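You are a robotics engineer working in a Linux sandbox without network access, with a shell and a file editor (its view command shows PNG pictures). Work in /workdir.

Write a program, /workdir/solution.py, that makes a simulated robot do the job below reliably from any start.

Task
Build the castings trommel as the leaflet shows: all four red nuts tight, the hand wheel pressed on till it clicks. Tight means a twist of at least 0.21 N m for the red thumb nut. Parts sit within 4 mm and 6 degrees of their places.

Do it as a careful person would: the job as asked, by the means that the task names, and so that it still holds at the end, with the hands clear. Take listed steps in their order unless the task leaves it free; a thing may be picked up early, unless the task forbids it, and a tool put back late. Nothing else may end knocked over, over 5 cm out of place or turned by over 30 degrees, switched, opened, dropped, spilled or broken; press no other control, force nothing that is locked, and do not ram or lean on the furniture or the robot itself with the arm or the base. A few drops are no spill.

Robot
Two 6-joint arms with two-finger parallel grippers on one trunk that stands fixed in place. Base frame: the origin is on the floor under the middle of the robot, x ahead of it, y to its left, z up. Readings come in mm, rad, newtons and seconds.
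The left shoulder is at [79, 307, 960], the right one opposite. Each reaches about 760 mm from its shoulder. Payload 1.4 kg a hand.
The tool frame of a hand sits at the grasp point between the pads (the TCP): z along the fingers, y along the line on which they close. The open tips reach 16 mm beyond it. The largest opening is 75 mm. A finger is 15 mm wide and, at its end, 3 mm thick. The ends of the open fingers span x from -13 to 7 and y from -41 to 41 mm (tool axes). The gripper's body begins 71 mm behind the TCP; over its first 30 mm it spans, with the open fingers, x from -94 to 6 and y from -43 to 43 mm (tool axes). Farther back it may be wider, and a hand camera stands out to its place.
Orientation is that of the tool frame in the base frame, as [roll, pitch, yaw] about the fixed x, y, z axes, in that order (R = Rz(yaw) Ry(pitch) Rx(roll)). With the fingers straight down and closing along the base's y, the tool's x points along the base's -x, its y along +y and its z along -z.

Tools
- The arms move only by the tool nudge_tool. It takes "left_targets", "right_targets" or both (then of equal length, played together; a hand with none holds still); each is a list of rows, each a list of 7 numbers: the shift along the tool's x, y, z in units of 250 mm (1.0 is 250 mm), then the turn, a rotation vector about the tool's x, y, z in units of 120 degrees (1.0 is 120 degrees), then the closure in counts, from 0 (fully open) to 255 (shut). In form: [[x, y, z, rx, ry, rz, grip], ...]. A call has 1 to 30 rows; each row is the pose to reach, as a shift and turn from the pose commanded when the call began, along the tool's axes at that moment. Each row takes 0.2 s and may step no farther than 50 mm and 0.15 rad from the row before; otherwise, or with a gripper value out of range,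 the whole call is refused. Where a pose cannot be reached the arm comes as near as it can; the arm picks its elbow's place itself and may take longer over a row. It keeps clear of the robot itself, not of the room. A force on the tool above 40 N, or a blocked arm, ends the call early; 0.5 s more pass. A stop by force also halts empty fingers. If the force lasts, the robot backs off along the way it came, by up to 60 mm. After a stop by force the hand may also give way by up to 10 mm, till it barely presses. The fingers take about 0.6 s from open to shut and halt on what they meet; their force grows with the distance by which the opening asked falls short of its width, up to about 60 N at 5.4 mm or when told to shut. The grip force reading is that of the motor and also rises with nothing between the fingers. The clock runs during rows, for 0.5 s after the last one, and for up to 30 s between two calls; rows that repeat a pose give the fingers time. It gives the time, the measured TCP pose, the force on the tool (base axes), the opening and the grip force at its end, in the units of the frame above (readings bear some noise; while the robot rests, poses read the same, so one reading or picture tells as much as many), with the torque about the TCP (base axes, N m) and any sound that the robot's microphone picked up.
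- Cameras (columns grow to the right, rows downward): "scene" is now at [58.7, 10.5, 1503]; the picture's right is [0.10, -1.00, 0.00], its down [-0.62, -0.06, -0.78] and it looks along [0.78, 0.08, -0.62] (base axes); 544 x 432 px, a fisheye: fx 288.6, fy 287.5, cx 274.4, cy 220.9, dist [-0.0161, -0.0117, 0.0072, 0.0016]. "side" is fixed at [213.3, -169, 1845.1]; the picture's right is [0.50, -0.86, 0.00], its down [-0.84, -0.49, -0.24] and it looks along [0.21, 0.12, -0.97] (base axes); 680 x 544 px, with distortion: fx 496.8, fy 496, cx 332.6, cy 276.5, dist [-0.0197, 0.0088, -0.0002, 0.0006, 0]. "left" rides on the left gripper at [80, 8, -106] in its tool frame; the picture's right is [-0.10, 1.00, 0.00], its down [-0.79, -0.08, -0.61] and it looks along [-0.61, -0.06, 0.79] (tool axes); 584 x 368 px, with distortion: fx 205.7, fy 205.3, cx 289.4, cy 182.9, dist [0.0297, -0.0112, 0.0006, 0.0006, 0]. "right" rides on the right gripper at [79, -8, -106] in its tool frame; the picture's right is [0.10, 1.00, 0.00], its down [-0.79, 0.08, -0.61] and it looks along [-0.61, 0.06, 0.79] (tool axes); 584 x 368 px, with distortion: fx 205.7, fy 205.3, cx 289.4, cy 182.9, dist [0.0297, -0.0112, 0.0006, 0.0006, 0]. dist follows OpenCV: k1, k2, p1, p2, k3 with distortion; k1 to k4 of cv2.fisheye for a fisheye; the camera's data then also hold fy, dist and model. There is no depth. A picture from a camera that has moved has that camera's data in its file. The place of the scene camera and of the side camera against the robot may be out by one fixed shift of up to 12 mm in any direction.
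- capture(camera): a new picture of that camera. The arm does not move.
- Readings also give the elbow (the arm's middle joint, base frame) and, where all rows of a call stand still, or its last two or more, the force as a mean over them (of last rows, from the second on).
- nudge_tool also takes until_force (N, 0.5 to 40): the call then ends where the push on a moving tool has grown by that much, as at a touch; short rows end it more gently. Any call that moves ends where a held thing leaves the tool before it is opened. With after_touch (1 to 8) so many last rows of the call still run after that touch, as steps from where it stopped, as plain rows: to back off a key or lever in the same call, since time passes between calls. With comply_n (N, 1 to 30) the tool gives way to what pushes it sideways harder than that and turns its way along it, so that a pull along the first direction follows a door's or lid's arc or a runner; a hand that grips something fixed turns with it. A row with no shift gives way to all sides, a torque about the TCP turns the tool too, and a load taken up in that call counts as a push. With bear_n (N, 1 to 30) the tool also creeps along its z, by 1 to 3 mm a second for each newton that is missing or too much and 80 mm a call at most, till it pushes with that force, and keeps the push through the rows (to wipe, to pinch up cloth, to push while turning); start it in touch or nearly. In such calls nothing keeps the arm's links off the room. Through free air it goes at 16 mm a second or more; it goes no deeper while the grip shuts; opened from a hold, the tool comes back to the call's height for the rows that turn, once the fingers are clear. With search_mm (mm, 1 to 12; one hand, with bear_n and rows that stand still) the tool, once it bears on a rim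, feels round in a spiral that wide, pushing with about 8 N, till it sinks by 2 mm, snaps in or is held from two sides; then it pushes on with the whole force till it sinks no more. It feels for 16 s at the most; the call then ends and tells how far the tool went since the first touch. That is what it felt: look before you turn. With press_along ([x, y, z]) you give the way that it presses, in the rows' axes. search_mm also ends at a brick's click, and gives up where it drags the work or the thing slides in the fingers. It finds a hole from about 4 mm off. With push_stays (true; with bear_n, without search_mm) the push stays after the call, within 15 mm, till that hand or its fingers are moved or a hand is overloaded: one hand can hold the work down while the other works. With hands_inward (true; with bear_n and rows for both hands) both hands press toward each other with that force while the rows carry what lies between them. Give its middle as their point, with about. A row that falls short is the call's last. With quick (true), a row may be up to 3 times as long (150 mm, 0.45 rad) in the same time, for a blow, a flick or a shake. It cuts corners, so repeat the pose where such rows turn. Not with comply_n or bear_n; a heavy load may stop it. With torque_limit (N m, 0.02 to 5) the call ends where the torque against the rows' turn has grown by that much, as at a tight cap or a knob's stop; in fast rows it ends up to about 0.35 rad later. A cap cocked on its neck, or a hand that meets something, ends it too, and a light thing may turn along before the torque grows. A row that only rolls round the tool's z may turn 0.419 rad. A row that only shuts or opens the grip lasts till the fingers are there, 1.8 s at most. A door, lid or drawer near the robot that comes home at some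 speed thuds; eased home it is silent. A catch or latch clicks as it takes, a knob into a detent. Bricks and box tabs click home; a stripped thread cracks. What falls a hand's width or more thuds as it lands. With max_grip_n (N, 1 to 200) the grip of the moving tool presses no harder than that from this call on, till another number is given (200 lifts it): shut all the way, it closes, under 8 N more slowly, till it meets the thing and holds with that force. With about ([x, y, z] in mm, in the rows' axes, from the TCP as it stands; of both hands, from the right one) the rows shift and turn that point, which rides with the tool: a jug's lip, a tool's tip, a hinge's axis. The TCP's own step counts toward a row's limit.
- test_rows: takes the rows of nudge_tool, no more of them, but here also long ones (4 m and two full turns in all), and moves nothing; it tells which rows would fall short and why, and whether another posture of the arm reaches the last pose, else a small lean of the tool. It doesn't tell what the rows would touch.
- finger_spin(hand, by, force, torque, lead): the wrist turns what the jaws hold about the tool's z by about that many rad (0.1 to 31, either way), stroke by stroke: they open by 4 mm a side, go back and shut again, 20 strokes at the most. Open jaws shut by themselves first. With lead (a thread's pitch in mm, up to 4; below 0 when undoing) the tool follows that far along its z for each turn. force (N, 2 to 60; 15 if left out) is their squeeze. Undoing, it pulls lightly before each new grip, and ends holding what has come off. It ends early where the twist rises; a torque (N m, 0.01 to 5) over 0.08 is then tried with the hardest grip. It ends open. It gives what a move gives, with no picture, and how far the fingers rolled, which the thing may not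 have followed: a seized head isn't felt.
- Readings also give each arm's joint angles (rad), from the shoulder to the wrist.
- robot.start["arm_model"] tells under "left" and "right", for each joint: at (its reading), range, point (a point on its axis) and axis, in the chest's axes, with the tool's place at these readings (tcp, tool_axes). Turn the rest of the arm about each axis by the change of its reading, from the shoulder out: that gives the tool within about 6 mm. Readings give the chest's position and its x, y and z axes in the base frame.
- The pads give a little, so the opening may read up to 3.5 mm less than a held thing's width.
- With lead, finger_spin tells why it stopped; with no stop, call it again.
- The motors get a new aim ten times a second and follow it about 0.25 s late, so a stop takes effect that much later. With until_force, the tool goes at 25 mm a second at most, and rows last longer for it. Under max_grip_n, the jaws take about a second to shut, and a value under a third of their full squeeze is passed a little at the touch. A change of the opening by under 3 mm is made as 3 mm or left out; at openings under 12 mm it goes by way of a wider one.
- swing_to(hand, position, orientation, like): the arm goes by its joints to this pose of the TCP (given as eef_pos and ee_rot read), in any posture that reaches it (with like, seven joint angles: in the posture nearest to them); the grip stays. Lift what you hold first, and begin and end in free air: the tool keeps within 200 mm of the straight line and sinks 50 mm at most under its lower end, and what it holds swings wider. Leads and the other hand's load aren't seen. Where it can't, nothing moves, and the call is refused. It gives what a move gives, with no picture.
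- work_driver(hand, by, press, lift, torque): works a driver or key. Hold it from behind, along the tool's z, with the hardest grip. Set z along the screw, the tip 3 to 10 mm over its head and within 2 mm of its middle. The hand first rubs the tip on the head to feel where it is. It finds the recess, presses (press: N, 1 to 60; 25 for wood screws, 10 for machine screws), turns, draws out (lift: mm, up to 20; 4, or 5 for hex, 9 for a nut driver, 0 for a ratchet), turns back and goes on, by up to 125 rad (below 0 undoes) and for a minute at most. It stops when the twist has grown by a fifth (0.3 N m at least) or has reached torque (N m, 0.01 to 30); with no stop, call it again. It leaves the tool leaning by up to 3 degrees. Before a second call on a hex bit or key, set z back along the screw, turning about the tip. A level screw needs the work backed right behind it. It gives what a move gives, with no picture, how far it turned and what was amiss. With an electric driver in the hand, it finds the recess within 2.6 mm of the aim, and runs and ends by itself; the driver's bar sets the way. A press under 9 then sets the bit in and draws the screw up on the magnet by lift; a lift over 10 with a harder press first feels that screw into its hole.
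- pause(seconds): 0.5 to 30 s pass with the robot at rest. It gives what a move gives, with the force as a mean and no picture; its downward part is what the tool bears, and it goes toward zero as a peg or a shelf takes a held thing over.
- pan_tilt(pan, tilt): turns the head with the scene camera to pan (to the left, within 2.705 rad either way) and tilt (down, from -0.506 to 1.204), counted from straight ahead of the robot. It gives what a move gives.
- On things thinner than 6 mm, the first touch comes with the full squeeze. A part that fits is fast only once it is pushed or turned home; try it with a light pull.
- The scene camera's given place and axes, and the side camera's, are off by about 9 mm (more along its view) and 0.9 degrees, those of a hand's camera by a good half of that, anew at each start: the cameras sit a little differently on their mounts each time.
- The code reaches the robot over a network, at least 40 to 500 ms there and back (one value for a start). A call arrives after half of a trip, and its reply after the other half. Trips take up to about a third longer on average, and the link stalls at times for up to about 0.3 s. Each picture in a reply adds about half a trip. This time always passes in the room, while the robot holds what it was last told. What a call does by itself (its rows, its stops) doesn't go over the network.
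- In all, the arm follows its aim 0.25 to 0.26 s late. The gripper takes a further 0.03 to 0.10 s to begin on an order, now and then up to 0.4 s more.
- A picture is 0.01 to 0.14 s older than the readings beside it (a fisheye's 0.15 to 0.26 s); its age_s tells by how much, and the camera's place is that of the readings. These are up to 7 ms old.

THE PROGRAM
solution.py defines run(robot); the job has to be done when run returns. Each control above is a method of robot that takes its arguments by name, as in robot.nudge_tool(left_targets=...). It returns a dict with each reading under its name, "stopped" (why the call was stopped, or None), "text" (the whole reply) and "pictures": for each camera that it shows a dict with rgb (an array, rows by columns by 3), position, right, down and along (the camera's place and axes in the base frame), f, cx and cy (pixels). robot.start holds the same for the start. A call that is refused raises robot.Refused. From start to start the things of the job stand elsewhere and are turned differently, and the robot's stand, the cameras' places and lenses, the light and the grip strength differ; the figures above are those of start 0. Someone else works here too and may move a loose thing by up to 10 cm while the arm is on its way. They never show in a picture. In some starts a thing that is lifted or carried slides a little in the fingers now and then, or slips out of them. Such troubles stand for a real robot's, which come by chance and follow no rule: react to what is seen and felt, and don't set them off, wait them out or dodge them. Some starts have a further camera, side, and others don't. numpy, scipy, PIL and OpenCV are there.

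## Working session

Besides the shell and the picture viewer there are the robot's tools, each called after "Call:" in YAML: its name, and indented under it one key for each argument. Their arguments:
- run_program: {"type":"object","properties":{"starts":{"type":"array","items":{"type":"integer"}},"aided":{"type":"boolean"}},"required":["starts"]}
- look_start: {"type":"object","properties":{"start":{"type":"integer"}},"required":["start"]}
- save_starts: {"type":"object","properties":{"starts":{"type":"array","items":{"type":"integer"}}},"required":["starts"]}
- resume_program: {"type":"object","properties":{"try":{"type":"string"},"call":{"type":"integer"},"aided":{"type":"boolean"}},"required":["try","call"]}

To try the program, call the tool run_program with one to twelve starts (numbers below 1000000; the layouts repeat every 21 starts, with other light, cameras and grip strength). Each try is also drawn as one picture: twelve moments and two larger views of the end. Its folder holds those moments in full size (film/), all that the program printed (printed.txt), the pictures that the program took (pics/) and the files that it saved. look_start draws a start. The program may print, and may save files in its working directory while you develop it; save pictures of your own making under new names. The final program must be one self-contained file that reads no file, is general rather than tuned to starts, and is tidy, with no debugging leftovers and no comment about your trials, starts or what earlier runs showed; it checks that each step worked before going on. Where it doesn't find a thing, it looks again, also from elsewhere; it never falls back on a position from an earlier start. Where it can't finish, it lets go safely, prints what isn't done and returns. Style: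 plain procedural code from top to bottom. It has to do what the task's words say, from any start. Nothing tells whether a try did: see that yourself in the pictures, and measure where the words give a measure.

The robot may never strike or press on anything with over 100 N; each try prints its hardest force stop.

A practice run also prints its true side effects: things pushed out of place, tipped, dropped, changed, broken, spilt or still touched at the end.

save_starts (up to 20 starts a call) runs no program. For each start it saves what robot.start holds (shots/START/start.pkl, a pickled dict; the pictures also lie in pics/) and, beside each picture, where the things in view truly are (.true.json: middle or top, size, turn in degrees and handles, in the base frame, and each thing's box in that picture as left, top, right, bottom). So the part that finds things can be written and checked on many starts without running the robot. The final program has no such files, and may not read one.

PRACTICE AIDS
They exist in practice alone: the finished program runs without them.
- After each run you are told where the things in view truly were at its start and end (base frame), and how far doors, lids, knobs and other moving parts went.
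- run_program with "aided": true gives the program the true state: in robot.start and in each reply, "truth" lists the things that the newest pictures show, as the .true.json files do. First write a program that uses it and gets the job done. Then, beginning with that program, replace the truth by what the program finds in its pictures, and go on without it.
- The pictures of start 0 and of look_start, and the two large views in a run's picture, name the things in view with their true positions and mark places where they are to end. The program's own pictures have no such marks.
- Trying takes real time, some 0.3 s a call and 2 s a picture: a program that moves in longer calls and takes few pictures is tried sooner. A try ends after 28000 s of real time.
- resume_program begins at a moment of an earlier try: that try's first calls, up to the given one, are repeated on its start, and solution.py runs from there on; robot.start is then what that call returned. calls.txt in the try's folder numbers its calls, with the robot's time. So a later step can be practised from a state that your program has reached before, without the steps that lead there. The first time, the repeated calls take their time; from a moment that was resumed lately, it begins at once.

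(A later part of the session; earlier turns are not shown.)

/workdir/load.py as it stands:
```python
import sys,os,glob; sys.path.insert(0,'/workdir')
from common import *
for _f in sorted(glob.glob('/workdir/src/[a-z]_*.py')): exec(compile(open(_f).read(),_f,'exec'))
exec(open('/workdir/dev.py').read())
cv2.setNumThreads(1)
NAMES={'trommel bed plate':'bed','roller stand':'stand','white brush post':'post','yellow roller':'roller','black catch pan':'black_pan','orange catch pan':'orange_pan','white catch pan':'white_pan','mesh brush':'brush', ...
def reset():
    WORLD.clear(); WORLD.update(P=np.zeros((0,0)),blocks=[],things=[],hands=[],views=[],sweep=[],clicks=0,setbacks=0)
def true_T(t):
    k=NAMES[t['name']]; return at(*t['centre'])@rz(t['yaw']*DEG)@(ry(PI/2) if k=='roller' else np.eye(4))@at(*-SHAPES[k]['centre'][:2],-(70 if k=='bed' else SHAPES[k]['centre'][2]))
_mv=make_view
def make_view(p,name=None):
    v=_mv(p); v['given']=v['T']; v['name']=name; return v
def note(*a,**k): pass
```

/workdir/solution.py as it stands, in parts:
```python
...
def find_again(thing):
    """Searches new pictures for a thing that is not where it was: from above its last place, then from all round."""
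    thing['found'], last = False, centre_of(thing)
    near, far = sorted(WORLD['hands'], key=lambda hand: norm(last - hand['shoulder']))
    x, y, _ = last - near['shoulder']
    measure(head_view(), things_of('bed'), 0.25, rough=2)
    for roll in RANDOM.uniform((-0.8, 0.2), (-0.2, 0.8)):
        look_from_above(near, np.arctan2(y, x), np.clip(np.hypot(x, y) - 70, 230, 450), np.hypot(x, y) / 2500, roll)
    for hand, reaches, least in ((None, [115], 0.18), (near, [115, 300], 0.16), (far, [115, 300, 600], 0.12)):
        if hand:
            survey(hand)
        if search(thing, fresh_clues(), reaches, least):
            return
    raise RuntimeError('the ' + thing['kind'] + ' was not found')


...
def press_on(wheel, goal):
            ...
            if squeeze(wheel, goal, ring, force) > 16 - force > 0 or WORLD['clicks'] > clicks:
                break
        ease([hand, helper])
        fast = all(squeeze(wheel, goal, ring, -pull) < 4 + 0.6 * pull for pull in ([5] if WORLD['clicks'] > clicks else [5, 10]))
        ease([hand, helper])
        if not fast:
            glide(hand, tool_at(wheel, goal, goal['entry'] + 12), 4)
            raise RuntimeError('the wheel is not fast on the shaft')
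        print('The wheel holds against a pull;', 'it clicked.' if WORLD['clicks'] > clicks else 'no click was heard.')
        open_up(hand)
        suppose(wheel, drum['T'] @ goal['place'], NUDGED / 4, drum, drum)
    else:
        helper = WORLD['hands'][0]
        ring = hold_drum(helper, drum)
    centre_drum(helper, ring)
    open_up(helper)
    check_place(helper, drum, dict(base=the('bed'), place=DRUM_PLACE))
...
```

Call:
run_program:
  starts: [1167,1168,1169,1170,1171,1172,1173,1174,1175,1156,1158,1162]
  aided: true

```text
start 1167: the program ran to its end; ended at 379 s after 167 calls; force stops 0; side effects: none; picture: runs/020_start1167/film.png
truly, at the start (base frame, mm): trommel bed plate middle [439.0, 70.0, 810.0], turned -91.0 degrees; roller stand middle [250.0, 236.0, 775.0], turned -158.0 degrees; white brush post middle [409.0, -133.0, 796.0], turned -89.0 degrees; roller stand middle [310.0, 329.0, 775.0], turned -90.0 degrees; white brush post middle [410.0, -183.0, 796.0], turned -89.0 degrees; yellow roller middle [421.0, 270.0, 769.0], turned -90.0 degrees; yellow roller middle [421.0, 332.0, 769.0], turned -90.0 degrees; yellow roller middle [487.0, 270.0, 769.0], turned -90.0 degrees; yellow roller middle [487.0, 332.0, 769.0], turned -90.0 degrees; black catch pan middle [254.0, -389.0, 765.0], turned -21.0 degrees; orange catch pan middle [305.0, -270.0, 765.0], turned -89.0 degrees; white catch pan middle [430.0, -392.0, 765.0], turned -116.0 degrees; mesh brush middle [554.0, -229.0, 757.0], turned -89.0 degrees; mesh drum middle [532.0, 546.0, 849.0], turned -84.0 degrees; feed hopper middle [343.0, 488.0, 814.0], turned -141.0 degrees; red thumb nut middle [490.0, -282.0, 757.0], turned -42.0 degrees
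truly, at the end (base frame, mm): trommel bed plate middle [439.0, 70.0, 810.0], turned -91.0 degrees; roller stand middle [248.0, 232.0, 774.0], turned -175.0 degrees; white brush post middle [409.0, -133.0, 796.0], turned -89.0 degrees; roller stand middle [440.0, 155.0, 780.0], turned 89.0 degrees; white brush post middle [410.0, -183.0, 796.0], turned -89.0 degrees; yellow roller middle [421.0, 270.0, 769.0], turned -90.0 degrees; yellow roller middle [421.0, 332.0, 769.0], turned -90.0 degrees; yellow roller middle [487.0, 270.0, 769.0], turned -90.0 degrees; yellow roller middle [487.0, 332.0, 769.0], turned -90.0 degrees; black catch pan middle [254.0, -389.0, 765.0], turned -21.0 degrees; orange catch pan middle [305.0, -270.0, 765.0], turned -89.0 degrees; white catch pan middle [430.0, -392.0, 765.0], turned -116.0 degrees; mesh brush middle [554.0, -229.0, 757.0], turned -89.0 degrees; mesh drum middle [532.0, 546.0, 849.0], turned -84.0 degrees; feed hopper middle [343.0, 488.0, 814.0], turned -141.0 degrees; red thumb nut middle [490.0, -282.0, 757.0], turned -42.0 degrees

start 1168: the program ran to its end; ended at 1831 s after 807 calls; force stops 0; side effects: none; picture: runs/020_start1168/film.png
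truly, at the start (base frame, mm): trommel bed plate middle [447.0, 118.0, 810.0], turned -9.0 degrees; roller stand middle [338.0, 277.0, 773.0], turned -107.0 degrees; white brush post middle [465.0, -63.0, 796.0], turned -93.0 degrees; roller stand middle [355.0, 377.0, 775.0], turned -88.0 degrees; white brush post middle [462.0, -113.0, 796.0], turned -93.0 degrees; yellow roller middle [469.0, 321.0, 769.0], turned -88.0 degrees; yellow roller middle [467.0, 383.0, 769.0], turned -88.0 degrees; yellow roller middle [535.0, 323.0, 769.0], turned -88.0 degrees; yellow roller middle [533.0, 385.0, 769.0], turned -88.0 degrees; black catch pan middle [333.0, -316.0, 765.0], turned 36.0 degrees; orange catch pan middle [353.0, -194.0, 765.0], turned -93.0 degrees; white catch pan middle [456.0, -333.0, 764.0], turned -9.0 degrees; mesh brush middle [603.0, -277.0, 757.0], turned -103.0 degrees; mesh drum middle [511.0, 515.0, 851.0], turned -73.0 degrees; feed hopper middle [313.0, 507.0, 814.0], turned -61.0 degrees; red thumb nut middle [339.0, -70.0, 757.0], turned 70.0 degrees
truly, at the end (base frame, mm): trommel bed plate middle [390.0, 126.0, 810.0], turned -89.0 degrees; roller stand middle [391.0, 42.0, 780.0], turned -89.0 degrees; white brush post middle [466.0, 173.0, 801.0], turned -27.0 degrees; roller stand middle [388.0, 211.0, 780.0], turned -89.0 degrees; white brush post middle [466.0, 82.0, 801.0], turned 1.0 degrees; yellow roller middle [433.0, 42.0, 799.0], turned -89.0 degrees; yellow roller middle [431.0, 212.0, 799.0], turned -89.0 degrees; yellow roller middle [348.0, 41.0, 799.0], turned -89.0 degrees; yellow roller middle [345.0, 211.0, 799.0], turned -89.0 degrees; black catch pan middle [390.0, 161.0, 770.0], turned 91.0 degrees;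 orange catch pan middle [391.0, 91.0, 770.0], turned -89.0 degrees; white catch pan middle [391.0, 0.0, 770.0], turned -88.0 degrees; mesh brush middle [457.0, 128.0, 856.0], turned -89.0 degrees; mesh drum middle [390.0, 114.0, 855.0], turned -179.0 degrees; feed hopper middle [388.0, 249.0, 819.0], turned -89.0 degrees; red thumb nut middle [389.0, 211.0, 774.0], turned 22.0 degrees

start 1169: the program ran to its end; ended at 1917 s after 757 calls; force stops 0; side effects: none; picture: runs/020_start1169/film.png
truly, at the start (base frame, mm): trommel bed plate middle [530.0, 20.0, 810.0], turned -90.0 degrees; roller stand middle [564.0, 412.0, 775.0], turned -176.0 degrees; white brush post middle [514.0, -183.0, 796.0], turned -91.0 degrees; roller stand middle [394.0, 300.0, 775.0], turned -115.0 degrees; white brush post middle [512.0, -233.0, 796.0], turned -91.0 degrees; yellow roller middle [527.0, 242.0, 769.0], turned -86.0 degrees; yellow roller middle [522.0, 303.0, 769.0], turned -86.0 degrees; yellow roller middle [593.0, 247.0, 769.0], turned -86.0 degrees; yellow roller middle [588.0, 309.0, 769.0], turned -86.0 degrees; black catch pan middle [403.0, -407.0, 765.0], turned -91.0 degrees; orange catch pan middle [406.0, -317.0, 765.0], turned -91.0 degrees; white catch pan middle [556.0, -438.0, 765.0], turned 103.0 degrees; mesh brush middle [655.0, -285.0, 757.0], turned -91.0 degrees; mesh drum middle [661.0, 419.0, 851.0], turned 88.0 degrees; feed hopper middle [396.0, 448.0, 814.0], turned -117.0 degrees; red thumb nut middle [558.0, -221.0, 757.0], turned 8.0 degrees
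truly, at the end (base frame, mm): trommel bed plate middle [421.0, 23.0, 810.0], turned -90.0 degrees; roller stand middle [422.0, -62.0, 780.0], turned 90.0 degrees; white brush post middle [497.0, 67.0, 801.0], turned 1.0 degrees; roller stand middle [420.0, 108.0, 780.0], turned -90.0 degrees; white brush post middle [496.0, -22.0, 801.0], turned 15.0 degrees; yellow roller middle [465.0, -61.0, 799.0], turned -90.0 degrees; yellow roller middle [463.0, 109.0, 799.0], turned -90.0 degrees; yellow roller middle [379.0, -61.0, 799.0], turned -90.0 degrees; yellow roller middle [377.0, 109.0, 799.0], turned -90.0 degrees; black catch pan middle [422.0, 56.0, 770.0], turned 90.0 degrees; orange catch pan middle [422.0, -12.0, 770.0], turned 90.0 degrees; white catch pan middle [422.0, -104.0, 770.0], turned 91.0 degrees; mesh brush middle [488.0, 21.0, 856.0], turned -89.0 degrees; mesh drum middle [421.0, 11.0, 855.0], turned 1.0 degrees; feed hopper middle [420.0, 147.0, 819.0], turned -91.0 degrees; red thumb nut middle [497.0, 68.0, 872.0], turned -28.0 degrees

start 1170: the program ran to its end; ended at 2098 s after 786 calls; force stops 0; side effects: none; picture: runs/020_start1170/film.png
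truly, at the start (base frame, mm): trommel bed plate middle [505.0, -72.0, 810.0], turned -170.0 degrees; roller stand middle [372.0, 133.0, 774.0], turned 8.0 degrees; white brush post middle [510.0, -227.0, 796.0], turned -90.0 degrees; roller stand middle [409.0, 244.0, 775.0], turned -100.0 degrees; white brush post middle [510.0, -277.0, 796.0], turned -90.0 degrees; yellow roller middle [514.0, 180.0, 769.0], turned -87.0 degrees; yellow roller middle [511.0, 242.0, 769.0], turned -87.0 degrees; yellow roller middle [580.0, 184.0, 769.0], turned -87.0 degrees; yellow roller middle [576.0, 246.0, 769.0], turned -87.0 degrees; black catch pan middle [398.0, -498.0, 763.0], turned -98.0 degrees; orange catch pan middle [405.0, -363.0, 765.0], turned -90.0 degrees; white catch pan middle [540.0, -484.0, 765.0], turned -14.0 degrees; mesh brush middle [654.0, -325.0, 757.0], turned -90.0 degrees; mesh drum middle [541.0, 357.0, 851.0], turned -168.0 degrees; feed hopper middle [331.0, 361.0, 814.0], turned 164.0 degrees; red thumb nut middle [589.0, -269.0, 757.0], turned 15.0 degrees
truly, at the end (base frame, mm): trommel bed plate middle [412.0, -24.0, 810.0], turned -92.0 degrees; roller stand middle [409.0, -108.0, 780.0], turned 89.0 degrees; white brush post middle [490.0, 18.0, 801.0], turned -47.0 degrees; roller stand middle [415.0, 62.0, 780.0], turned -92.0 degrees; white brush post middle [487.0, -71.0, 801.0], turned 14.0 degrees; yellow roller middle [452.0, -110.0, 799.0], turned -92.0 degrees; yellow roller middle [457.0, 62.0, 799.0], turned -92.0 degrees; yellow roller middle [367.0, -107.0, 799.0], turned -92.0 degrees; yellow roller middle [373.0, 64.0, 799.0], turned -92.0 degrees; black catch pan middle [412.0, 9.0, 770.0], turned 88.0 degrees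; orange catch pan middle [411.0, -60.0, 770.0], turned 88.0 degrees; white catch pan middle [410.0, -150.0, 770.0], turned 89.0 degrees; mesh brush middle [478.0, -25.0, 856.0], turned -91.0 degrees; mesh drum middle [541.0, 358.0, 851.0], turned -168.0 degrees; feed hopper middle [331.0, 363.0, 814.0], turned 163.0 degrees; red thumb nut middle [489.0, 19.0, 872.0], turned 21.0 degrees

start 1171: the program ran to its end; ended at 1590 s after 696 calls; force stops 0; side effects: none; picture: runs/020_start1171/film.png
truly, at the start (base frame, mm): trommel bed plate middle [451.0, -15.0, 810.0], turned -168.0 degrees; roller stand middle [449.0, 470.0, 775.0], turned 176.0 degrees; white brush post middle [460.0, -177.0, 796.0], turned -90.0 degrees; roller stand middle [274.0, 320.0, 773.0], turned -18.0 degrees; white brush post middle [460.0, -227.0, 796.0], turned -90.0 degrees; yellow roller middle [467.0, 230.0, 769.0], turned -90.0 degrees; yellow roller middle [467.0, 292.0, 769.0], turned -90.0 degrees; yellow roller middle [533.0, 230.0, 769.0], turned -90.0 degrees; yellow roller middle [533.0, 292.0, 769.0], turned -90.0 degrees; black catch pan middle [354.0, -432.0, 765.0], turned 105.0 degrees; orange catch pan middle [355.0, -313.0, 765.0], turned -90.0 degrees; white catch pan middle [495.0, -412.0, 765.0], turned -90.0 degrees; mesh brush middle [617.0, -329.0, 757.0], turned 110.0 degrees; mesh drum middle [615.0, 416.0, 851.0], turned -96.0 degrees; feed hopper middle [361.0, 453.0, 814.0], turned -51.0 degrees; red thumb nut middle [298.0, -171.0, 757.0], turned -84.0 degrees
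truly, at the end (base frame, mm): trommel bed plate middle [401.0, 23.0, 810.0], turned -92.0 degrees; roller stand middle [398.0, -61.0, 780.0], turned 88.0 degrees; white brush post middle [478.0, 66.0, 801.0], turned 16.0 degrees; roller stand middle [403.0, 109.0, 780.0], turned -92.0 degrees; white brush post middle [475.0, -24.0, 801.0], turned 13.0 degrees; yellow roller middle [441.0, -62.0, 799.0], turned -92.0 degrees; yellow roller middle [446.0, 109.0, 799.0], turned -92.0 degrees; yellow roller middle [356.0, -59.0, 799.0], turned -92.0 degrees; yellow roller middle [360.0, 109.0, 799.0], turned -92.0 degrees; black catch pan middle [401.0, 57.0, 770.0], turned -92.0 degrees; orange catch pan middle [400.0, -11.0, 770.0], turned 88.0 degrees; white catch pan middle [397.0, -103.0, 770.0], turned -91.0 degrees; mesh brush middle [468.0, 22.0, 856.0], turned -90.0 degrees; mesh drum middle [400.0, 12.0, 855.0], turned 178.0 degrees; feed hopper middle [404.0, 148.0, 819.0], turned -92.0 degrees; red thumb nut middle [403.0, 108.0, 774.0], turned -163.0 degrees

start 1172: the program ran to its end; ended at 1744 s after 710 calls; force stops 0; side effects: none; picture: runs/020_start1172/film.png
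truly, at the start (base frame, mm): trommel bed plate middle [402.0, 89.0, 810.0], turned 168.0 degrees; roller stand middle [258.0, 273.0, 775.0], turned -124.0 degrees; white brush post middle [403.0, -127.0, 796.0], turned -88.0 degrees; roller stand middle [572.0, 384.0, 775.0], turned 89.0 degrees; white brush post middle [405.0, -177.0, 796.0], turned -88.0 degrees; yellow roller middle [418.0, 260.0, 769.0], turned -92.0 degrees; yellow roller middle [419.0, 322.0, 769.0], turned -92.0 degrees; yellow roller middle [484.0, 259.0, 769.0], turned -92.0 degrees; yellow roller middle [485.0, 321.0, 769.0], turned -92.0 degrees; black catch pan middle [280.0, -377.0, 765.0], turned 159.0 degrees; orange catch pan middle [304.0, -267.0, 765.0], turned -88.0 degrees; white catch pan middle [547.0, -360.0, 765.0], turned -119.0 degrees; mesh brush middle [551.0, -219.0, 757.0], turned -88.0 degrees; mesh drum middle [527.0, 504.0, 851.0], turned -97.0 degrees; feed hopper middle [288.0, 432.0, 814.0], turned -32.0 degrees; red thumb nut middle [329.0, -130.0, 757.0], turned 29.0 degrees
truly, at the end (base frame, mm): trommel bed plate middle [421.0, 63.0, 810.0], turned -90.0 degrees; roller stand middle [421.0, 148.0, 780.0], turned 90.0 degrees; white brush post middle [497.0, 108.0, 801.0], turned -13.0 degrees; roller stand middle [420.0, -22.0, 780.0], turned 90.0 degrees; white brush post middle [497.0, 18.0, 801.0], turned 18.0 degrees; yellow roller middle [378.0, -21.0, 799.0], turned -90.0 degrees; yellow roller middle [379.0, 149.0, 799.0], turned -90.0 degrees; yellow roller middle [463.0, -22.0, 799.0], turned -90.0 degrees; yellow roller middle [464.0, 148.0, 799.0], turned -89.0 degrees; black catch pan middle [421.0, 95.0, 770.0], turned -90.0 degrees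; orange catch pan middle [421.0, 27.0, 770.0], turned 90.0 degrees; white catch pan middle [422.0, -64.0, 770.0], turned -90.0 degrees; mesh brush middle [488.0, 64.0, 856.0], turned -89.0 degrees; mesh drum middle [421.0, 50.0, 855.0], turned 180.0 degrees; feed hopper middle [420.0, 188.0, 819.0], turned -90.0 degrees; red thumb nut middle [421.0, 148.0, 774.0], turned 27.0 degrees

start 1173: the program ran to its end; ended at 1750 s after 751 calls; force stops 0; side effects: none; picture: runs/020_start1173/film.png
truly, at the start (base frame, mm): trommel bed plate middle [514.0, 128.0, 810.0], turned 154.0 degrees; roller stand middle [397.0, 572.0, 775.0], turned -83.0 degrees; white brush post middle [512.0, -64.0, 796.0], turned -90.0 degrees; roller stand middle [395.0, 366.0, 775.0], turned 50.0 degrees; white brush post middle [512.0, -114.0, 796.0], turned -90.0 degrees; yellow roller middle [521.0, 320.0, 769.0], turned -90.0 degrees; yellow roller middle [521.0, 382.0, 769.0], turned -90.0 degrees; yellow roller middle [587.0, 320.0, 769.0], turned -90.0 degrees; yellow roller middle [587.0, 382.0, 769.0], turned -90.0 degrees; black catch pan middle [408.0, -290.0, 765.0], turned -90.0 degrees; orange catch pan middle [408.0, -200.0, 765.0], turned -90.0 degrees; white catch pan middle [575.0, -309.0, 765.0], turned 109.0 degrees; mesh brush middle [656.0, -162.0, 757.0], turned -90.0 degrees; mesh drum middle [627.0, 597.0, 849.0], turned 153.0 degrees; feed hopper middle [747.0, 492.0, 764.0], turned -74.0 degrees; red thumb nut middle [509.0, -236.0, 757.0], turned -136.0 degrees
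truly, at the end (base frame, mm): trommel bed plate middle [417.0, 126.0, 810.0], turned -92.0 degrees; roller stand middle [414.0, 40.0, 780.0], turned -92.0 degrees; white brush post middle [495.0, 168.0, 801.0], turned -2.0 degrees; roller stand middle [422.0, 211.0, 780.0], turned 88.0 degrees; white brush post middle [491.0, 78.0, 801.0], turned -2.0 degrees; yellow roller middle [456.0, 39.0, 799.0], turned -92.0 degrees; yellow roller middle [464.0, 209.0, 799.0], turned -92.0 degrees; yellow roller middle [371.0, 43.0, 799.0], turned -92.0 degrees; yellow roller middle [379.0, 213.0, 799.0], turned -92.0 degrees; black catch pan middle [418.0, 158.0, 770.0], turned 88.0 degrees; orange catch pan middle [417.0, 91.0, 770.0], turned -93.0 degrees; white catch pan middle [413.0, 0.0, 770.0], turned 88.0 degrees; mesh brush middle [484.0, 122.0, 856.0], turned -93.0 degrees; mesh drum middle [417.0, 113.0, 855.0], turned -3.0 degrees; feed hopper middle [422.0, 249.0, 819.0], turned -92.0 degrees; red thumb nut middle [491.0, 78.0, 872.0], turned -152.0 degrees

start 1174: the program ran to its end; ended at 1892 s after 702 calls; force stops 0; side effects: none; picture: runs/020_start1174/film.png
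truly, at the start (base frame, mm): trommel bed plate middle [385.0, 149.0, 810.0], turned 177.0 degrees; roller stand middle [299.0, 303.0, 775.0], turned -90.0 degrees; white brush post middle [397.0, -62.0, 796.0], turned -87.0 degrees; roller stand middle [263.0, 407.0, 775.0], turned 63.0 degrees; white brush post middle [400.0, -112.0, 796.0], turned -87.0 degrees; yellow roller middle [410.0, 305.0, 769.0], turned -90.0 degrees; yellow roller middle [411.0, 367.0, 769.0], turned -90.0 degrees; yellow roller middle [476.0, 305.0, 769.0], turned -90.0 degrees; yellow roller middle [477.0, 367.0, 769.0], turned -90.0 degrees; black catch pan middle [304.0, -293.0, 765.0], turned -87.0 degrees; orange catch pan middle [299.0, -203.0, 765.0], turned -87.0 degrees; white catch pan middle [468.0, -330.0, 763.0], turned -95.0 degrees; mesh brush middle [546.0, -153.0, 757.0], turned -87.0 degrees; mesh drum middle [550.0, 500.0, 851.0], turned -173.0 degrees; feed hopper middle [385.0, 472.0, 814.0], turned -96.0 degrees; red thumb nut middle [245.0, -112.0, 757.0], turned 58.0 degrees
truly, at the end (base frame, mm): trommel bed plate middle [403.0, 119.0, 810.0], turned -90.0 degrees; roller stand middle [403.0, 204.0, 780.0], turned -90.0 degrees; white brush post middle [479.0, 165.0, 801.0], turned 0.0 degrees; roller stand middle [404.0, 34.0, 780.0], turned 91.0 degrees; white brush post middle [480.0, 75.0, 801.0], turned 1.0 degrees; yellow roller middle [362.0, 32.0, 799.0], turned -89.0 degrees; yellow roller middle [360.0, 202.0, 799.0], turned -90.0 degrees; yellow roller middle [447.0, 33.0, 799.0], turned -89.0 degrees; yellow roller middle [445.0, 203.0, 799.0], turned -90.0 degrees; black catch pan middle [403.0, 153.0, 770.0], turned -88.0 degrees;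 orange catch pan middle [404.0, 87.0, 770.0], turned -89.0 degrees; white catch pan middle [404.0, -7.0, 770.0], turned -88.0 degrees; mesh brush middle [470.0, 120.0, 856.0], turned -90.0 degrees; mesh drum middle [404.0, 105.0, 855.0], turned -179.0 degrees; feed hopper middle [402.0, 243.0, 819.0], turned -88.0 degrees; red thumb nut middle [479.0, 165.0, 872.0], turned 44.0 degrees

start 1175: the program ran to its end; ended at 1811 s after 753 calls; force stops 0; side effects: none; picture: runs/020_start1175/film.png
truly, at the start (base frame, mm): trommel bed plate middle [581.0, 68.0, 810.0], turned -88.0 degrees; roller stand middle [466.0, 440.0, 775.0], turned -175.0 degrees; white brush post middle [510.0, -127.0, 796.0], turned -90.0 degrees; roller stand middle [373.0, 315.0, 775.0], turned -149.0 degrees; white brush post middle [510.0, -177.0, 796.0], turned -90.0 degrees; yellow roller middle [515.0, 283.0, 769.0], turned -92.0 degrees; yellow roller middle [518.0, 345.0, 769.0], turned -92.0 degrees; yellow roller middle [581.0, 280.0, 769.0], turned -92.0 degrees; yellow roller middle [584.0, 342.0, 769.0], turned -92.0 degrees; black catch pan middle [405.0, -353.0, 765.0], turned -90.0 degrees; orange catch pan middle [405.0, -263.0, 765.0], turned -90.0 degrees; white catch pan middle [587.0, -377.0, 765.0], turned -19.0 degrees; mesh brush middle [673.0, -237.0, 757.0], turned 157.0 degrees; mesh drum middle [593.0, 528.0, 851.0], turned 127.0 degrees; feed hopper middle [359.0, 461.0, 814.0], turned -116.0 degrees; red thumb nut middle [423.0, -162.0, 757.0], turned -78.0 degrees
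truly, at the end (base frame, mm): trommel bed plate middle [417.0, 77.0, 810.0], turned -90.0 degrees; roller stand middle [416.0, -8.0, 780.0], turned 90.0 degrees; white brush post middle [492.0, 123.0, 801.0], turned -44.0 degrees; roller stand middle [416.0, 161.0, 780.0], turned -90.0 degrees; white brush post middle [492.0, 32.0, 801.0], turned 15.0 degrees; yellow roller middle [459.0, -9.0, 799.0], turned -90.0 degrees; yellow roller middle [459.0, 161.0, 799.0], turned -90.0 degrees; yellow roller middle [373.0, -9.0, 799.0], turned -90.0 degrees; yellow roller middle [374.0, 160.0, 799.0], turned -90.0 degrees; black catch pan middle [417.0, 111.0, 770.0], turned 91.0 degrees; orange catch pan middle [416.0, 43.0, 770.0], turned 90.0 degrees; white catch pan middle [417.0, -49.0, 770.0], turned 91.0 degrees; mesh brush middle [483.0, 77.0, 856.0], turned -89.0 degrees; mesh drum middle [416.0, 64.0, 855.0], turned 0.0 degrees; feed hopper middle [416.0, 202.0, 819.0], turned -90.0 degrees; red thumb nut middle [416.0, 162.0, 774.0], turned -158.0 degrees

start 1156: the program ran to its end; ended at 2003 s after 879 calls; force stops 2, the hardest at 40 N; side effects: none; picture: runs/020_start1156/film.png
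truly, at the start (base frame, mm): trommel bed plate middle [530.0, 70.0, 810.0], turned -90.0 degrees; roller stand middle [366.0, 235.0, 766.0], turned -120.0 degrees; white brush post middle [489.0, -132.0, 796.0], turned -87.0 degrees; roller stand middle [393.0, 382.0, 775.0], turned -93.0 degrees; white brush post middle [491.0, -182.0, 796.0], turned -87.0 degrees; yellow roller middle [501.0, 316.0, 769.0], turned -93.0 degrees; yellow roller middle [505.0, 378.0, 769.0], turned -93.0 degrees; yellow roller middle [567.0, 313.0, 769.0], turned -93.0 degrees; yellow roller middle [570.0, 375.0, 769.0], turned -93.0 degrees; black catch pan middle [402.0, -376.0, 765.0], turned 79.0 degrees; orange catch pan middle [390.0, -272.0, 765.0], turned -87.0 degrees; white catch pan middle [535.0, -365.0, 765.0], turned -87.0 degrees; mesh brush middle [630.0, -273.0, 757.0], turned 99.0 degrees; mesh drum middle [576.0, 534.0, 851.0], turned -58.0 degrees; feed hopper middle [652.0, 373.0, 814.0], turned 131.0 degrees; red thumb nut middle [337.0, -127.0, 757.0], turned -125.0 degrees
truly, at the end (base frame, mm): trommel bed plate middle [418.0, 88.0, 810.0], turned -89.0 degrees; roller stand middle [419.0, 3.0, 780.0], turned -89.0 degrees; white brush post middle [494.0, 134.0, 801.0], turned -27.0 degrees; roller stand middle [416.0, 173.0, 780.0], turned -89.0 degrees; white brush post middle [494.0, 44.0, 801.0], turned 16.0 degrees; yellow roller middle [461.0, 3.0, 799.0], turned -89.0 degrees; yellow roller middle [459.0, 172.0, 799.0], turned -89.0 degrees; yellow roller middle [376.0, 1.0, 799.0], turned -89.0 degrees; yellow roller middle [374.0, 171.0, 799.0], turned -89.0 degrees; black catch pan middle [417.0, 120.0, 770.0], turned 91.0 degrees;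 orange catch pan middle [420.0, 54.0, 770.0], turned -89.0 degrees; white catch pan middle [421.0, -39.0, 770.0], turned -88.0 degrees; mesh brush middle [485.0, 89.0, 856.0], turned -89.0 degrees; mesh drum middle [418.0, 75.0, 855.0], turned -179.0 degrees; feed hopper middle [415.0, 212.0, 819.0], turned -90.0 degrees; red thumb nut middle [416.0, 172.0, 774.0], turned 136.0 degrees

start 1158: the program ran to its end; ended at 1573 s after 670 calls; force stops 0; side effects: none; picture: runs/020_start1158/film.png
truly, at the start (base frame, mm): trommel bed plate middle [466.0, 172.0, 810.0], turned -90.0 degrees; roller stand middle [364.0, 369.0, 775.0], turned -89.0 degrees; white brush post middle [460.0, -27.0, 796.0], turned -90.0 degrees; roller stand middle [363.0, 431.0, 775.0], turned -89.0 degrees; white brush post middle [460.0, -77.0, 796.0], turned -90.0 degrees; yellow roller middle [475.0, 374.0, 769.0], turned -89.0 degrees; yellow roller middle [474.0, 436.0, 769.0], turned -89.0 degrees; yellow roller middle [541.0, 376.0, 769.0], turned -89.0 degrees; yellow roller middle [540.0, 438.0, 769.0], turned -89.0 degrees; black catch pan middle [321.0, -269.0, 765.0], turned -65.0 degrees; orange catch pan middle [355.0, -163.0, 765.0], turned -90.0 degrees; white catch pan middle [517.0, -260.0, 765.0], turned 119.0 degrees; mesh brush middle [620.0, -247.0, 757.0], turned -86.0 degrees; mesh drum middle [605.0, 545.0, 851.0], turned -61.0 degrees; feed hopper middle [382.0, 621.0, 814.0], turned 96.0 degrees; red thumb nut middle [309.0, -14.0, 757.0], turned 30.0 degrees
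truly, at the end (base frame, mm): trommel bed plate middle [402.0, 171.0, 810.0], turned -91.0 degrees; roller stand middle [403.0, 256.0, 780.0], turned -90.0 degrees; white brush post middle [477.0, 216.0, 801.0], turned -28.0 degrees; roller stand middle [401.0, 86.0, 780.0], turned -90.0 degrees; white brush post middle [476.0, 126.0, 801.0], turned -28.0 degrees; yellow roller middle [444.0, 86.0, 799.0], turned -90.0 degrees; yellow roller middle [446.0, 256.0, 799.0], turned -90.0 degrees; yellow roller middle [358.0, 87.0, 799.0], turned -90.0 degrees; yellow roller middle [361.0, 257.0, 799.0], turned -90.0 degrees; black catch pan middle [401.0, 208.0, 770.0], turned -91.0 degrees; orange catch pan middle [402.0, 138.0, 770.0], turned -90.0 degrees; white catch pan middle [401.0, 44.0, 770.0], turned 90.0 degrees; mesh brush middle [469.0, 170.0, 856.0], turned -91.0 degrees; mesh drum middle [402.0, 160.0, 855.0], turned -1.0 degrees; feed hopper middle [402.0, 295.0, 819.0], turned -90.0 degrees; red thumb nut middle [402.0, 256.0, 774.0], turned 137.0 degrees

start 1162: the program ran to its end; ended at 1779 s after 736 calls; force stops 0; side effects: none; picture: runs/020_start1162/film.png
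truly, at the start (base frame, mm): trommel bed plate middle [502.0, 28.0, 810.0], turned 8.0 degrees; roller stand middle [399.0, 216.0, 775.0], turned -89.0 degrees; white brush post middle [505.0, -172.0, 796.0], turned -93.0 degrees; roller stand middle [346.0, 361.0, 775.0], turned 177.0 degrees; white brush post middle [503.0, -222.0, 796.0], turned -93.0 degrees; yellow roller middle [510.0, 221.0, 769.0], turned -89.0 degrees; yellow roller middle [509.0, 283.0, 769.0], turned -89.0 degrees; yellow roller middle [576.0, 222.0, 769.0], turned -89.0 degrees; yellow roller middle [575.0, 284.0, 769.0], turned -89.0 degrees; black catch pan middle [390.0, -393.0, 765.0], turned -93.0 degrees; orange catch pan middle [394.0, -303.0, 765.0], turned -93.0 degrees; white catch pan middle [530.0, -408.0, 765.0], turned -93.0 degrees; mesh brush middle [663.0, -271.0, 757.0], turned 178.0 degrees; mesh drum middle [539.0, 387.0, 851.0], turned 110.0 degrees; feed hopper middle [412.0, 332.0, 814.0], turned 97.0 degrees; red thumb nut middle [444.0, -148.0, 757.0], turned -28.0 degrees
truly, at the end (base frame, mm): trommel bed plate middle [417.0, 22.0, 810.0], turned -89.0 degrees; roller stand middle [414.0, 107.0, 780.0], turned -88.0 degrees; white brush post middle [491.0, 69.0, 801.0], turned -13.0 degrees; roller stand middle [420.0, -63.0, 780.0], turned 92.0 degrees; white brush post middle [493.0, -21.0, 801.0], turned 16.0 degrees; yellow roller middle [462.0, -61.0, 799.0], turned -88.0 degrees; yellow roller middle [456.0, 109.0, 799.0], turned 92.0 degrees; yellow roller middle [377.0, -64.0, 799.0], turned -88.0 degrees; yellow roller middle [371.0, 106.0, 799.0], turned -88.0 degrees; black catch pan middle [417.0, 58.0, 770.0], turned 92.0 degrees;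 orange catch pan middle [419.0, -12.0, 770.0], turned -88.0 degrees; white catch pan middle [420.0, -103.0, 770.0], turned -88.0 degrees; mesh brush middle [484.0, 23.0, 856.0], turned -88.0 degrees; mesh drum middle [417.0, 10.0, 855.0], turned 2.0 degrees; feed hopper middle [414.0, 147.0, 819.0], turned -89.0 degrees; red thumb nut middle [494.0, -21.0, 872.0], turned -179.0 degrees
```

```bash
cd /workdir && cp old/final1.py solution.py; for d in runs/020_start*; do echo "$(basename $d | sed 's/.*start//'): $(grep 'ERROR\|SAID e=Not\|SAID e=The tro\|SAID e=The wh\|CRASH' $d/log.txt | sed 's/^ *\([0-9]*\) .*e=/\1 /; s/the //g; s/ out of fingers//; s/is not where it was/moved?/; s/The wheel holds against a pull; //' | tr '\n' ';' | cut -c1-520)"; done; echo; sed -n '/^  *[3-9][0-9] \|^ *1[0-9][0-9] /p' runs/020_start1167/log.txt | grep -v "hang\|tall\|watch" | cut -c1-150 | head -120
```

```text
1156: 109 stand slipped;724 hopper does not go in;750 hopper moved?;775 fingers do not get round hopper;869 it clicked.;879 The trommel is built.;
1158: 651 it clicked.;670 The trommel is built.;
1162: 501 brush slipped;726 it clicked.;736 The trommel is built.;
1167: 95 stand moved?;110 stand moved?;125 stand moved?;141 stand moved?;162 fingers did not lift stand;167 Not done: stand, nut, nut, roller, roller, roller, roller, black_pan, orange_pan, white_pan, post, post, brush, nut, nut, drum, hopper, wheel;
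1168: 411 black_pan does not sit in its place;795 it clicked.;807 The trommel is built.;
1169: 75 stand moved?;743 it clicked.;757 The trommel is built.;
1170: 355 left arm was stopped on its way;654 nut does not sit in its place;686 nut does not sit in its place;716 nut does not sit in its place;745 nut does not sit in its place;781 nut does not sit in its place;786 Not done: nut, drum, hopper, wheel;
1171: 685 it clicked.;696 The trommel is built.;
1172: 696 it clicked.;710 The trommel is built.;
1173: 738 it clicked.;751 The trommel is built.;
1174: 692 it clicked.;702 The trommel is built.;
1175: 417 orange_pan does not sit in its place;741 it clicked.;753 The trommel is built.;

  30    66   .pic c=right f=fing+:0.92(0.2)
  32    69   .pic c=right f=right:0.36(3.8) bed:0.13(9.1)
  35    76   .pic c=left f=fing+:0.92(0.5) right:0.18(15.6) left_:0.56(1.7) bed:0.58(1.3)
  37    79   .pic c=left f=fing+:0.91(0.2) left_:0.57(1.4) bed:0.58(1.1)
  39    84   .pic c=left f=fing+:0.61(0.2) left_:0.53(0.9)
  41    87 ends fits=[55.4 31.4]
  41    87 board fit=48.73
  41    87 board fit=26.55
  41    87   .pic c=left f=left_:0.60(2.2) bed:0.54(1.3)
  44    97   .pic c=right f=right:0.56(3.7) bed:0.08(2.1)
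  46   101   .pic c=right f=right:0.45(1.1) bed:0.15(10.0)
  48   105   .pic c=right f=
  50   108   .pic c=right f=right:0.36(4.3) bed:0.11(7.7)
  53   115   .pic c=left f=right:0.17(14.7) left_:0.57(1.2) bed:0.58(1.1)
  55   118   .pic c=left f=left_:0.57(0.7) bed:0.59(1.2)
  57   123   .pic c=left f=left_:0.52(1.2)
  59   126 ends fits=[54.7 31.6]
  59   126 board fit=48.98
  59   126 board fit=27.52
  59   126 found r=tab lea21 bed25 lef14 rig10 dru30 ora7? bla21 whe12? bru14? rol rol rol rol nut24 nut21 nut17 nut11? pos pos whi19 hop32 sta27 sta1
  59   126   .pic c=left f=left_:0.59(2.0) bed:0.54(0.8)
  59   126 == take_stock True real=229 cpu=41
  59   126 == place_bed True real=229 cpu=41
  60   126 plan stand hand=left cost=3.50 k=47 spot=False
  60   126   .pic c=scene f=
  62   154   .pic c=left f=left_:0.57(2.1) stand:0.61(1.0)
  64   160 at grasp miss=[-0.2 -0.   0.3]
  65   161 shut width=21.50 due=22
  66   163 lifted short=-2.87
  66   163 route short=0 top=869.73
  68   170   .pic c=left f=bed:0.61(1.2) stand:0.66(0.5)
  70   173 hover off=[-0.6 -0.6  2.5] attempt=0
  70   173   .pic c=left f=bed:0.58(1.0)
  71   177 peck off=[-1.2 -2.2 -5.4]
  72   178 down off=[-0.4 -0.9  4.3]
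  73   183 shaken off=[-1.3 -1.7  0.2]
  76   187 misfit stand found=True shift=[-1.  -1.3  1. ] turn=0.25
  76   187   .pic c=left f=bed:0.56(1.7) stand:0.74(1.1)
  76   187 == stand True real=315 cpu=43
  76   187 SAID e=In place: stand
  77   187   .pic c=scene f=
  79   193   .pic c=scene f=bed:0.48(2.3)
  81   196   .pic c=left f=left_:0.62(1.8)
  83   200   .pic c=left f=left_:0.61(1.2) bed:0.62(1.5)
  85   205   .pic c=left f=right:0.18(14.3) left_:0.66(2.1) bed:0.60(1.7)
  87   208   .pic c=left f=left_:0.64(2.2) bed:0.57(0.8)
  89   213   .pic c=left f=left_:0.69(1.8)
  91   216 plan stand hand=right cost=1.06 k=6 spot=False
  91   216   .pic c=left f=left_:0.63(1.8) bed:0.54(0.5)
  95   233 ERROR e=the stand is not where it was
  95   233   .pic c=right f=left_:0.21(9.1) left_:0.21(12.0) stand:0.20(11.1)
 101   245   .pic c=scene f=bed:0.49(1.9) left_:0.45(5.0) right:0.40(2.0)
 102   245   .pic c=scene f=
 103   245   .pic c=scene f=bed:0.48(1.1)
 105   249   .pic c=left f=left_:0.60(1.3) bed:0.57(0.8)
 107   252 plan stand hand=right cost=1.06 k=6 spot=False
 107   252   .pic c=left f=left_:0.60(1.4) bed:0.58(1.2)
 110   264 ERROR e=the stand is not where it was
 110   264   .pic c=right f=left_:0.32(17.8) left_:0.25(6.3) stand:0.21(8.9)
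 116   275   .pic c=scene f=bed:0.49(1.6) left_:0.45(3.4) right:0.38(1.8)
 117   275   .pic c=scene f=
 118   275   .pic c=scene f=bed:0.48(1.0)
 120   279   .pic c=left f=left_:0.57(1.7) bed:0.54(0.6)
 122   283 plan stand hand=right cost=1.32 k=6 spot=False
 122   283   .pic c=left f=left_:0.58(2.7) bed:0.60(2.2)
 125   294 ERROR e=the stand is not where it was
 125   294   .pic c=right f=left_:0.31(14.2) left_:0.30(7.3) stand:0.21(10.8)
 131   305   .pic c=scene f=bed:0.49(1.9) left_:0.45(4.6) right:0.37(2.1)
 132   305   .pic c=scene f=
 133   305   .pic c=scene f=bed:0.48(1.1)
 135   309   .pic c=left f=left_:0.61(2.0) bed:0.51(0.6)
 137   313 plan stand hand=right cost=1.50 k=6 spot=False
 137   313   .pic c=left f=left_:0.55(0.7) bed:0.59(0.7)
 141   325 ERROR e=the stand is not where it was
 141   325   .pic c=right f=left_:0.30(6.2) stand:0.19(12.0)
 147   337   .pic c=scene f=bed:0.49(1.7) left_:0.45(3.2) right:0.37(1.9)
 148   337   .pic c=scene f=
 149   337   .pic c=scene f=bed:0.49(1.1)
 151   341   .pic c=left f=left_:0.55(0.6) bed:0.61(0.4)
 153   344 plan stand hand=right cost=2.58 k=6 spot=False
 153   344   .pic c=left f=left_:0.62(2.5) bed:0.58(0.6)
 157   358   .pic c=right f=left_:0.33(5.6) stand:0.20(10.7)
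 159   363 at grasp miss=[-0.2  1.5  0.2]
 160   365 shut width=0.00 due=30
 162   369 ERROR e=the fingers did not lift the stand
 162   369 == stand False real=575 cpu=62
 167   379 == clear_hands True real=585 cpu=62
 167   379 SAID e=Not done: stand, nut, nut, roller, roller, roller, roller, black_pan, orange_pan, white_pan, post, post, brush, nut, nut, drum, hopp
```

```bash
cd /workdir && head -22 runs/020_start1167/log.txt | cut -c1-150; echo; sed -n '/^ *\(6[2-9][0-9]\) /p' runs/020_start1170/log.txt | grep -v "hang\|tall" | cut -c1-140 | head -75
```

```text
   5    10   .pic c=scene f=
   6    10   .pic c=scene f=table:0.48(25.1) bed:0.48(4.7) left_:0.40(4.5) right:0.35(1.0)
   8    17   .pic c=right f=fing+:0.90(8.1) bed+:0.32(40.4) right:0.42(16.4) bed:0.13(6.4)
  10    20   .pic c=right f=fing+:0.85(1.2) bed+:0.26(26.1) right:0.49(10.8) bed:0.16(14.4)
  12    25   .pic c=right f=fing+:0.92(0.9)
  14    28   .pic c=right f=fing+:0.92(0.5) bed+:0.22(10.7) right:0.36(10.4) bed:0.11(8.8)
  17    35   .pic c=left f=fing+:0.88(3.9) bed+:0.40(18.0) right:0.32(23.5) left_:0.52(8.9) bed:0.53(12.0)
  19    39   .pic c=left f=fing+:0.90(0.6) bed+:0.47(18.1) left_:0.55(9.2) bed:0.58(4.3)
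  21    43   .pic c=left f=fing+:0.60(0.8) left_:0.53(3.0) left_:0.54(1.5)
  23    47 ends fits=[42.4 31.7]
  23    47 board fit=49.75
  23    47 board fit=26.13
  23    47   .pic c=left f=fing+:0.90(0.8) left_:0.60(3.8) bed:0.54(2.8)
  26    57   .pic c=right f=fing+:0.91(0.4) bed+:0.33(12.8) right:0.54(8.5) bed:0.08(4.1)
  28    61   .pic c=right f=fing+:0.81(0.3) right:0.55(2.1) bed:0.15(9.1)
  30    66   .pic c=right f=fing+:0.92(0.2)
  32    69   .pic c=right f=right:0.36(3.8) bed:0.13(9.1)
  35    76   .pic c=left f=fing+:0.92(0.5) right:0.18(15.6) left_:0.56(1.7) bed:0.58(1.3)
  37    79   .pic c=left f=fing+:0.91(0.2) left_:0.57(1.4) bed:0.58(1.1)
  39    84   .pic c=left f=fing+:0.61(0.2) left_:0.53(0.9)
  41    87 ends fits=[55.4 31.4]
  41    87 board fit=48.73

 620  1681   .pic c=scene f=bed:0.51(1.6)
 622  1684   .pic c=right f=right:0.68(1.5) bed:0.58(1.7)
 624  1688   .pic c=right f=right:0.71(1.3)
 626  1694   .pic c=right f=right:0.55(1.2) bed:0.51(1.0)
 628  1698   .pic c=right f=right:0.66(1.0) bed:0.49(1.2)
 630  1704   .pic c=right f=right:0.85(1.6)
 632  1707 plan nut hand=right cost=5.20 k=19 spot=False
 632  1707   .pic c=right f=right:0.64(0.5) bed:0.41(3.3)
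 634  1716   .pic c=right f=right:0.69(1.1) bed:0.55(1.5) nut:0.52(4.8)
 636  1723 at grasp miss=[ 0.5 -1.  -0.7]
 637  1725 shut width=27.40 due=29
 638  1727 lifted short=-2.58
 638  1727 route short=0 top=939.84
 640  1732 watch s=[34.1 23.8 25.3 27.6] moved=[ 1.8 -0.2  3.   0.2  0.1 -0.1] slid=False
 640  1732   .pic c=right f=bed:0.42(1.2) nut:0.35(3.4)
 642  1736 watch s=[38.9 29.  24.9 26.5] moved=[ 0.3  0.1  0.2  0.2  0.9 -0.7] slid=False
 642  1736   .pic c=right f=bed:0.43(0.2)
 644  1741 look on s=[48.  55.3]
 644  1741 hover off=[ 1.1 -1.9  5.1] attempt=0
 644  1741   .pic c=left f=bed:0.72(1.3) nut:0.49(3.7)
 645  1746 peck off=[ 0.6 -1.7 -4.6]
 647  1752 down off=[ 0.9  0.4 -4.4]
 650  1757 misfit nut found=True shift=[  1.5   2.9 -10.8] turn=0.80
 650  1757 route short=-0.04 top=956.45
 650  1757   .pic c=right f=bed:0.00(0.0) nut:0.56(8.0)
 652  1764 misfit nut found=True shift=[  2.2   0.2 -11.6] turn=0.19
 652  1764   .pic c=right f=bed:0.48(1.4) nut:0.53(2.9)
 654  1769 misfit nut found=True shift=[  1.2   0.5 -11.3] turn=0.23
 654  1769 ERROR e=the nut does not sit in its place
 654  1769   .pic c=right f=bed:0.28(1.2) nut:0.60(1.1)
 656  1773   .pic c=scene f=bed:0.52(1.6) left_:0.52(0.9) right:0.67(4.6)
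 657  1773 plan nut hand=right cost=0.68 k=7 spot=False
 657  1773   .pic c=scene f=
 659  1780   .pic c=right f=bed:0.69(1.3) nut:0.57(1.0)
 661  1786 at grasp miss=[ 0.4 -1.2  1.2]
 662  1788 shut width=28.80 due=27.60
 663  1790 lifted short=-1.26
 663  1790 route short=0 top=948.02
 665  1794 watch s=[49.5 40.8 42.4 43.1] moved=[-0.4 -0.  -1.7 -0.4 -4.8 -0.1] slid=False
 665  1794   .pic c=right f=bed:0.76(0.8) nut:0.52(1.9)
 667  1797 watch s=[48.2 42.  42.3 43.3] moved=[ 0.6 -0.  -1.1  0.1 -1.  -0.2] slid=False
 667  1797   .pic c=right f=bed:0.70(0.7)
 669  1804 look on s=[50.1 55.3]
 669  1804 hover off=[-0.5  0.7  2.1] attempt=0
 669  1804   .pic c=left f=bed:0.58(0.7) nut:0.54(2.7)
 670  1809 peck off=[ 0.8 -0.9 -4.8]
 672  1816 down off=[ 0.7 -0.5  4.1]
 674  1819 watch s=[45.6 40.2 43.1 43.6] moved=[-0.   0.1  0.3 -0.8 -0.7  0.2] slid=False
 674  1819   .pic c=right f=bed:0.72(0.3)
 676  1825 look on s=[33.7 35. ]
 676  1825 hover off=[-0.4 -0.5  5.2] attempt=1
 676  1825   .pic c=left f=bed:0.52(0.5) nut:0.35(1.1)
 677  1829 peck off=[ 1.  -0.6 -9.8]
 679  1835 down off=[ 2.4  0.5 -3.9]
 682  1840 misfit nut found=True shift=[ 0.7 -2.5 -8.7] turn=0.69
 682  1840   .pic c=right f=bed:0.78(0.3) nut:0.67(6.8)
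 684  1845 misfit nut found=True shift=[  1.7   0.1 -11.1] turn=0.41
 684  1845   .pic c=right f=bed:0.51(1.6) nut:0.58(4.0)
 686  1852 misfit nut found=True shift=[  0.8  -0.9 -11.4] turn=0.11
 686  1852 ERROR e=the nut does not sit in its place
 686  1852   .pic c=right f=bed:0.24(1.4) nut:0.55(1.8)
 692  1863   .pic c=scene f=bed:0.52(1.2) left_:0.52(0.7) right:0.66(4.3)
 693  1863 plan nut hand=right cost=1.10 k=7 spot=False
 693  1863   .pic c=scene f=
 695  1869   .pic c=right f=bed:0.67(0.6) nut:0.59(1.0)
 697  1875 at grasp miss=[1.2 0.5 0.5]
 698  1877 shut width=27.20 due=27.60
 699  1879 lifted short=-0.85
 699  1879 route short=0 top=923.43
```

```bash
cd /workdir && cat snap.py | head -60; cat tmp/fv.py | head -50
```

```text
# usage: python3 snap.py RUN n1 n2 ... [--k kind,kind] [--s scale] [--full] [--raw]
exec(open('/workdir/load.py').read())
def snaps(run):
    f=open(glob.glob('/workdir/runs/%s/snaps.pkl'%run)[0],'rb'); out=[]
    while True:
        try: out.append(pickle.load(f))
        except Exception: return out
def snap_view(p):
    pic=dict(p['pic'],rgb=cv2.imdecode(p['png'],1)); v=make_view(pic,p['name']); v['T']=p['cam'] if p['cam'] is not None else v['given']; return v
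def snap_things(p):
    th=[dict(kind=k,shape=SHAPES[k],T=T,held=h) for k,T,h in p['things']]
    parts=[]
    if p['name'] in('left','right'):
        T,w=p['hands'][p['name']=='right'][:2]
        parts=[dict(kind='fing',held=False,shape=shape,T=T@at(0,side*w/2),mask=True,rim=-33) for side,shape in zip((1,-1,1,-1,0),FINGERS+FINGER_ROOTS+[PALM])]
    return th,parts
if __name__=='__main__':
    import argparse
    a=argparse.ArgumentParser(); a.add_argument('run'); a.add_argument('n',type=int,nargs='+'); a.add_argument('--k',default=''); a.add_argument('--s',type=float,default=2); a.add_argument('--crop',default='142,40,442,300'); a.add_argument('--full',action='store_true'); a.add_argument('--raw',action='store_true'); a.add_argument('--cols',type=int,default=2); a.add_argument('--o',default='tmp/v.png')
    a=a.parse_args(); S={p['n']:p for p in snaps(a.run) if 'png' in p}; ims=[]
    for n in a.n:
        p=S[n]; v=snap_view(p); th,parts=snap_things(p)
        g=[t for t in th+parts[:2] if (t['kind'] in a.k.split(',') if a.k else t['kind'] not in('table','leaflet'))]
        crop=(0,0,*v['rgb'].shape[1::-1]) if a.full else tuple(map(int,a.crop.split(',')))
        if a.raw or not g: g=[dict(th[0],T=at(0,0,-9000),shape=SHAPES['nut'])]
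        ims.append(label(overlay(v,g,th+parts,a.s,crop),n))
    save(a.o,grid(ims,a.cols))
exec(open('/workdir/tmp/calls.py').read())
np.set_printoptions(precision=1,suppress=True,linewidth=200)
def restore(run,n):
    """WORLD as after picture n, with the views since the last scene picture"""
    d='/workdir/runs/'+run; load_cp(d,n); f=open(d+'/snaps.pkl','rb'); P=[]
    while 1:
        try: p=pickle.load(f)
        except EOFError: break
        if p['n']>n: break
        if 'png' in p: P=[p] if p['name']=='scene' else P+[p]
    WORLD['head']=[b for b in WORLD['blocks'] if b.get('name')=='scene'][0]
    for p in P:
        for h,(T,w,q,e) in zip(WORLD['hands'],p['hands']): h.update(q=q,width=w,errors=e,holds=None)
        refresh()
        cam=WORLD['head'] if p['name']=='scene' else WORLD['hands'][p['name']=='right']['camera']; cam['T']=p['cam']
        keep_view(dict(make_view(dict(p['pic'],rgb=cv2.imdecode(p['png'],1))),camera=cam,T=p['cam']))
    return P
```

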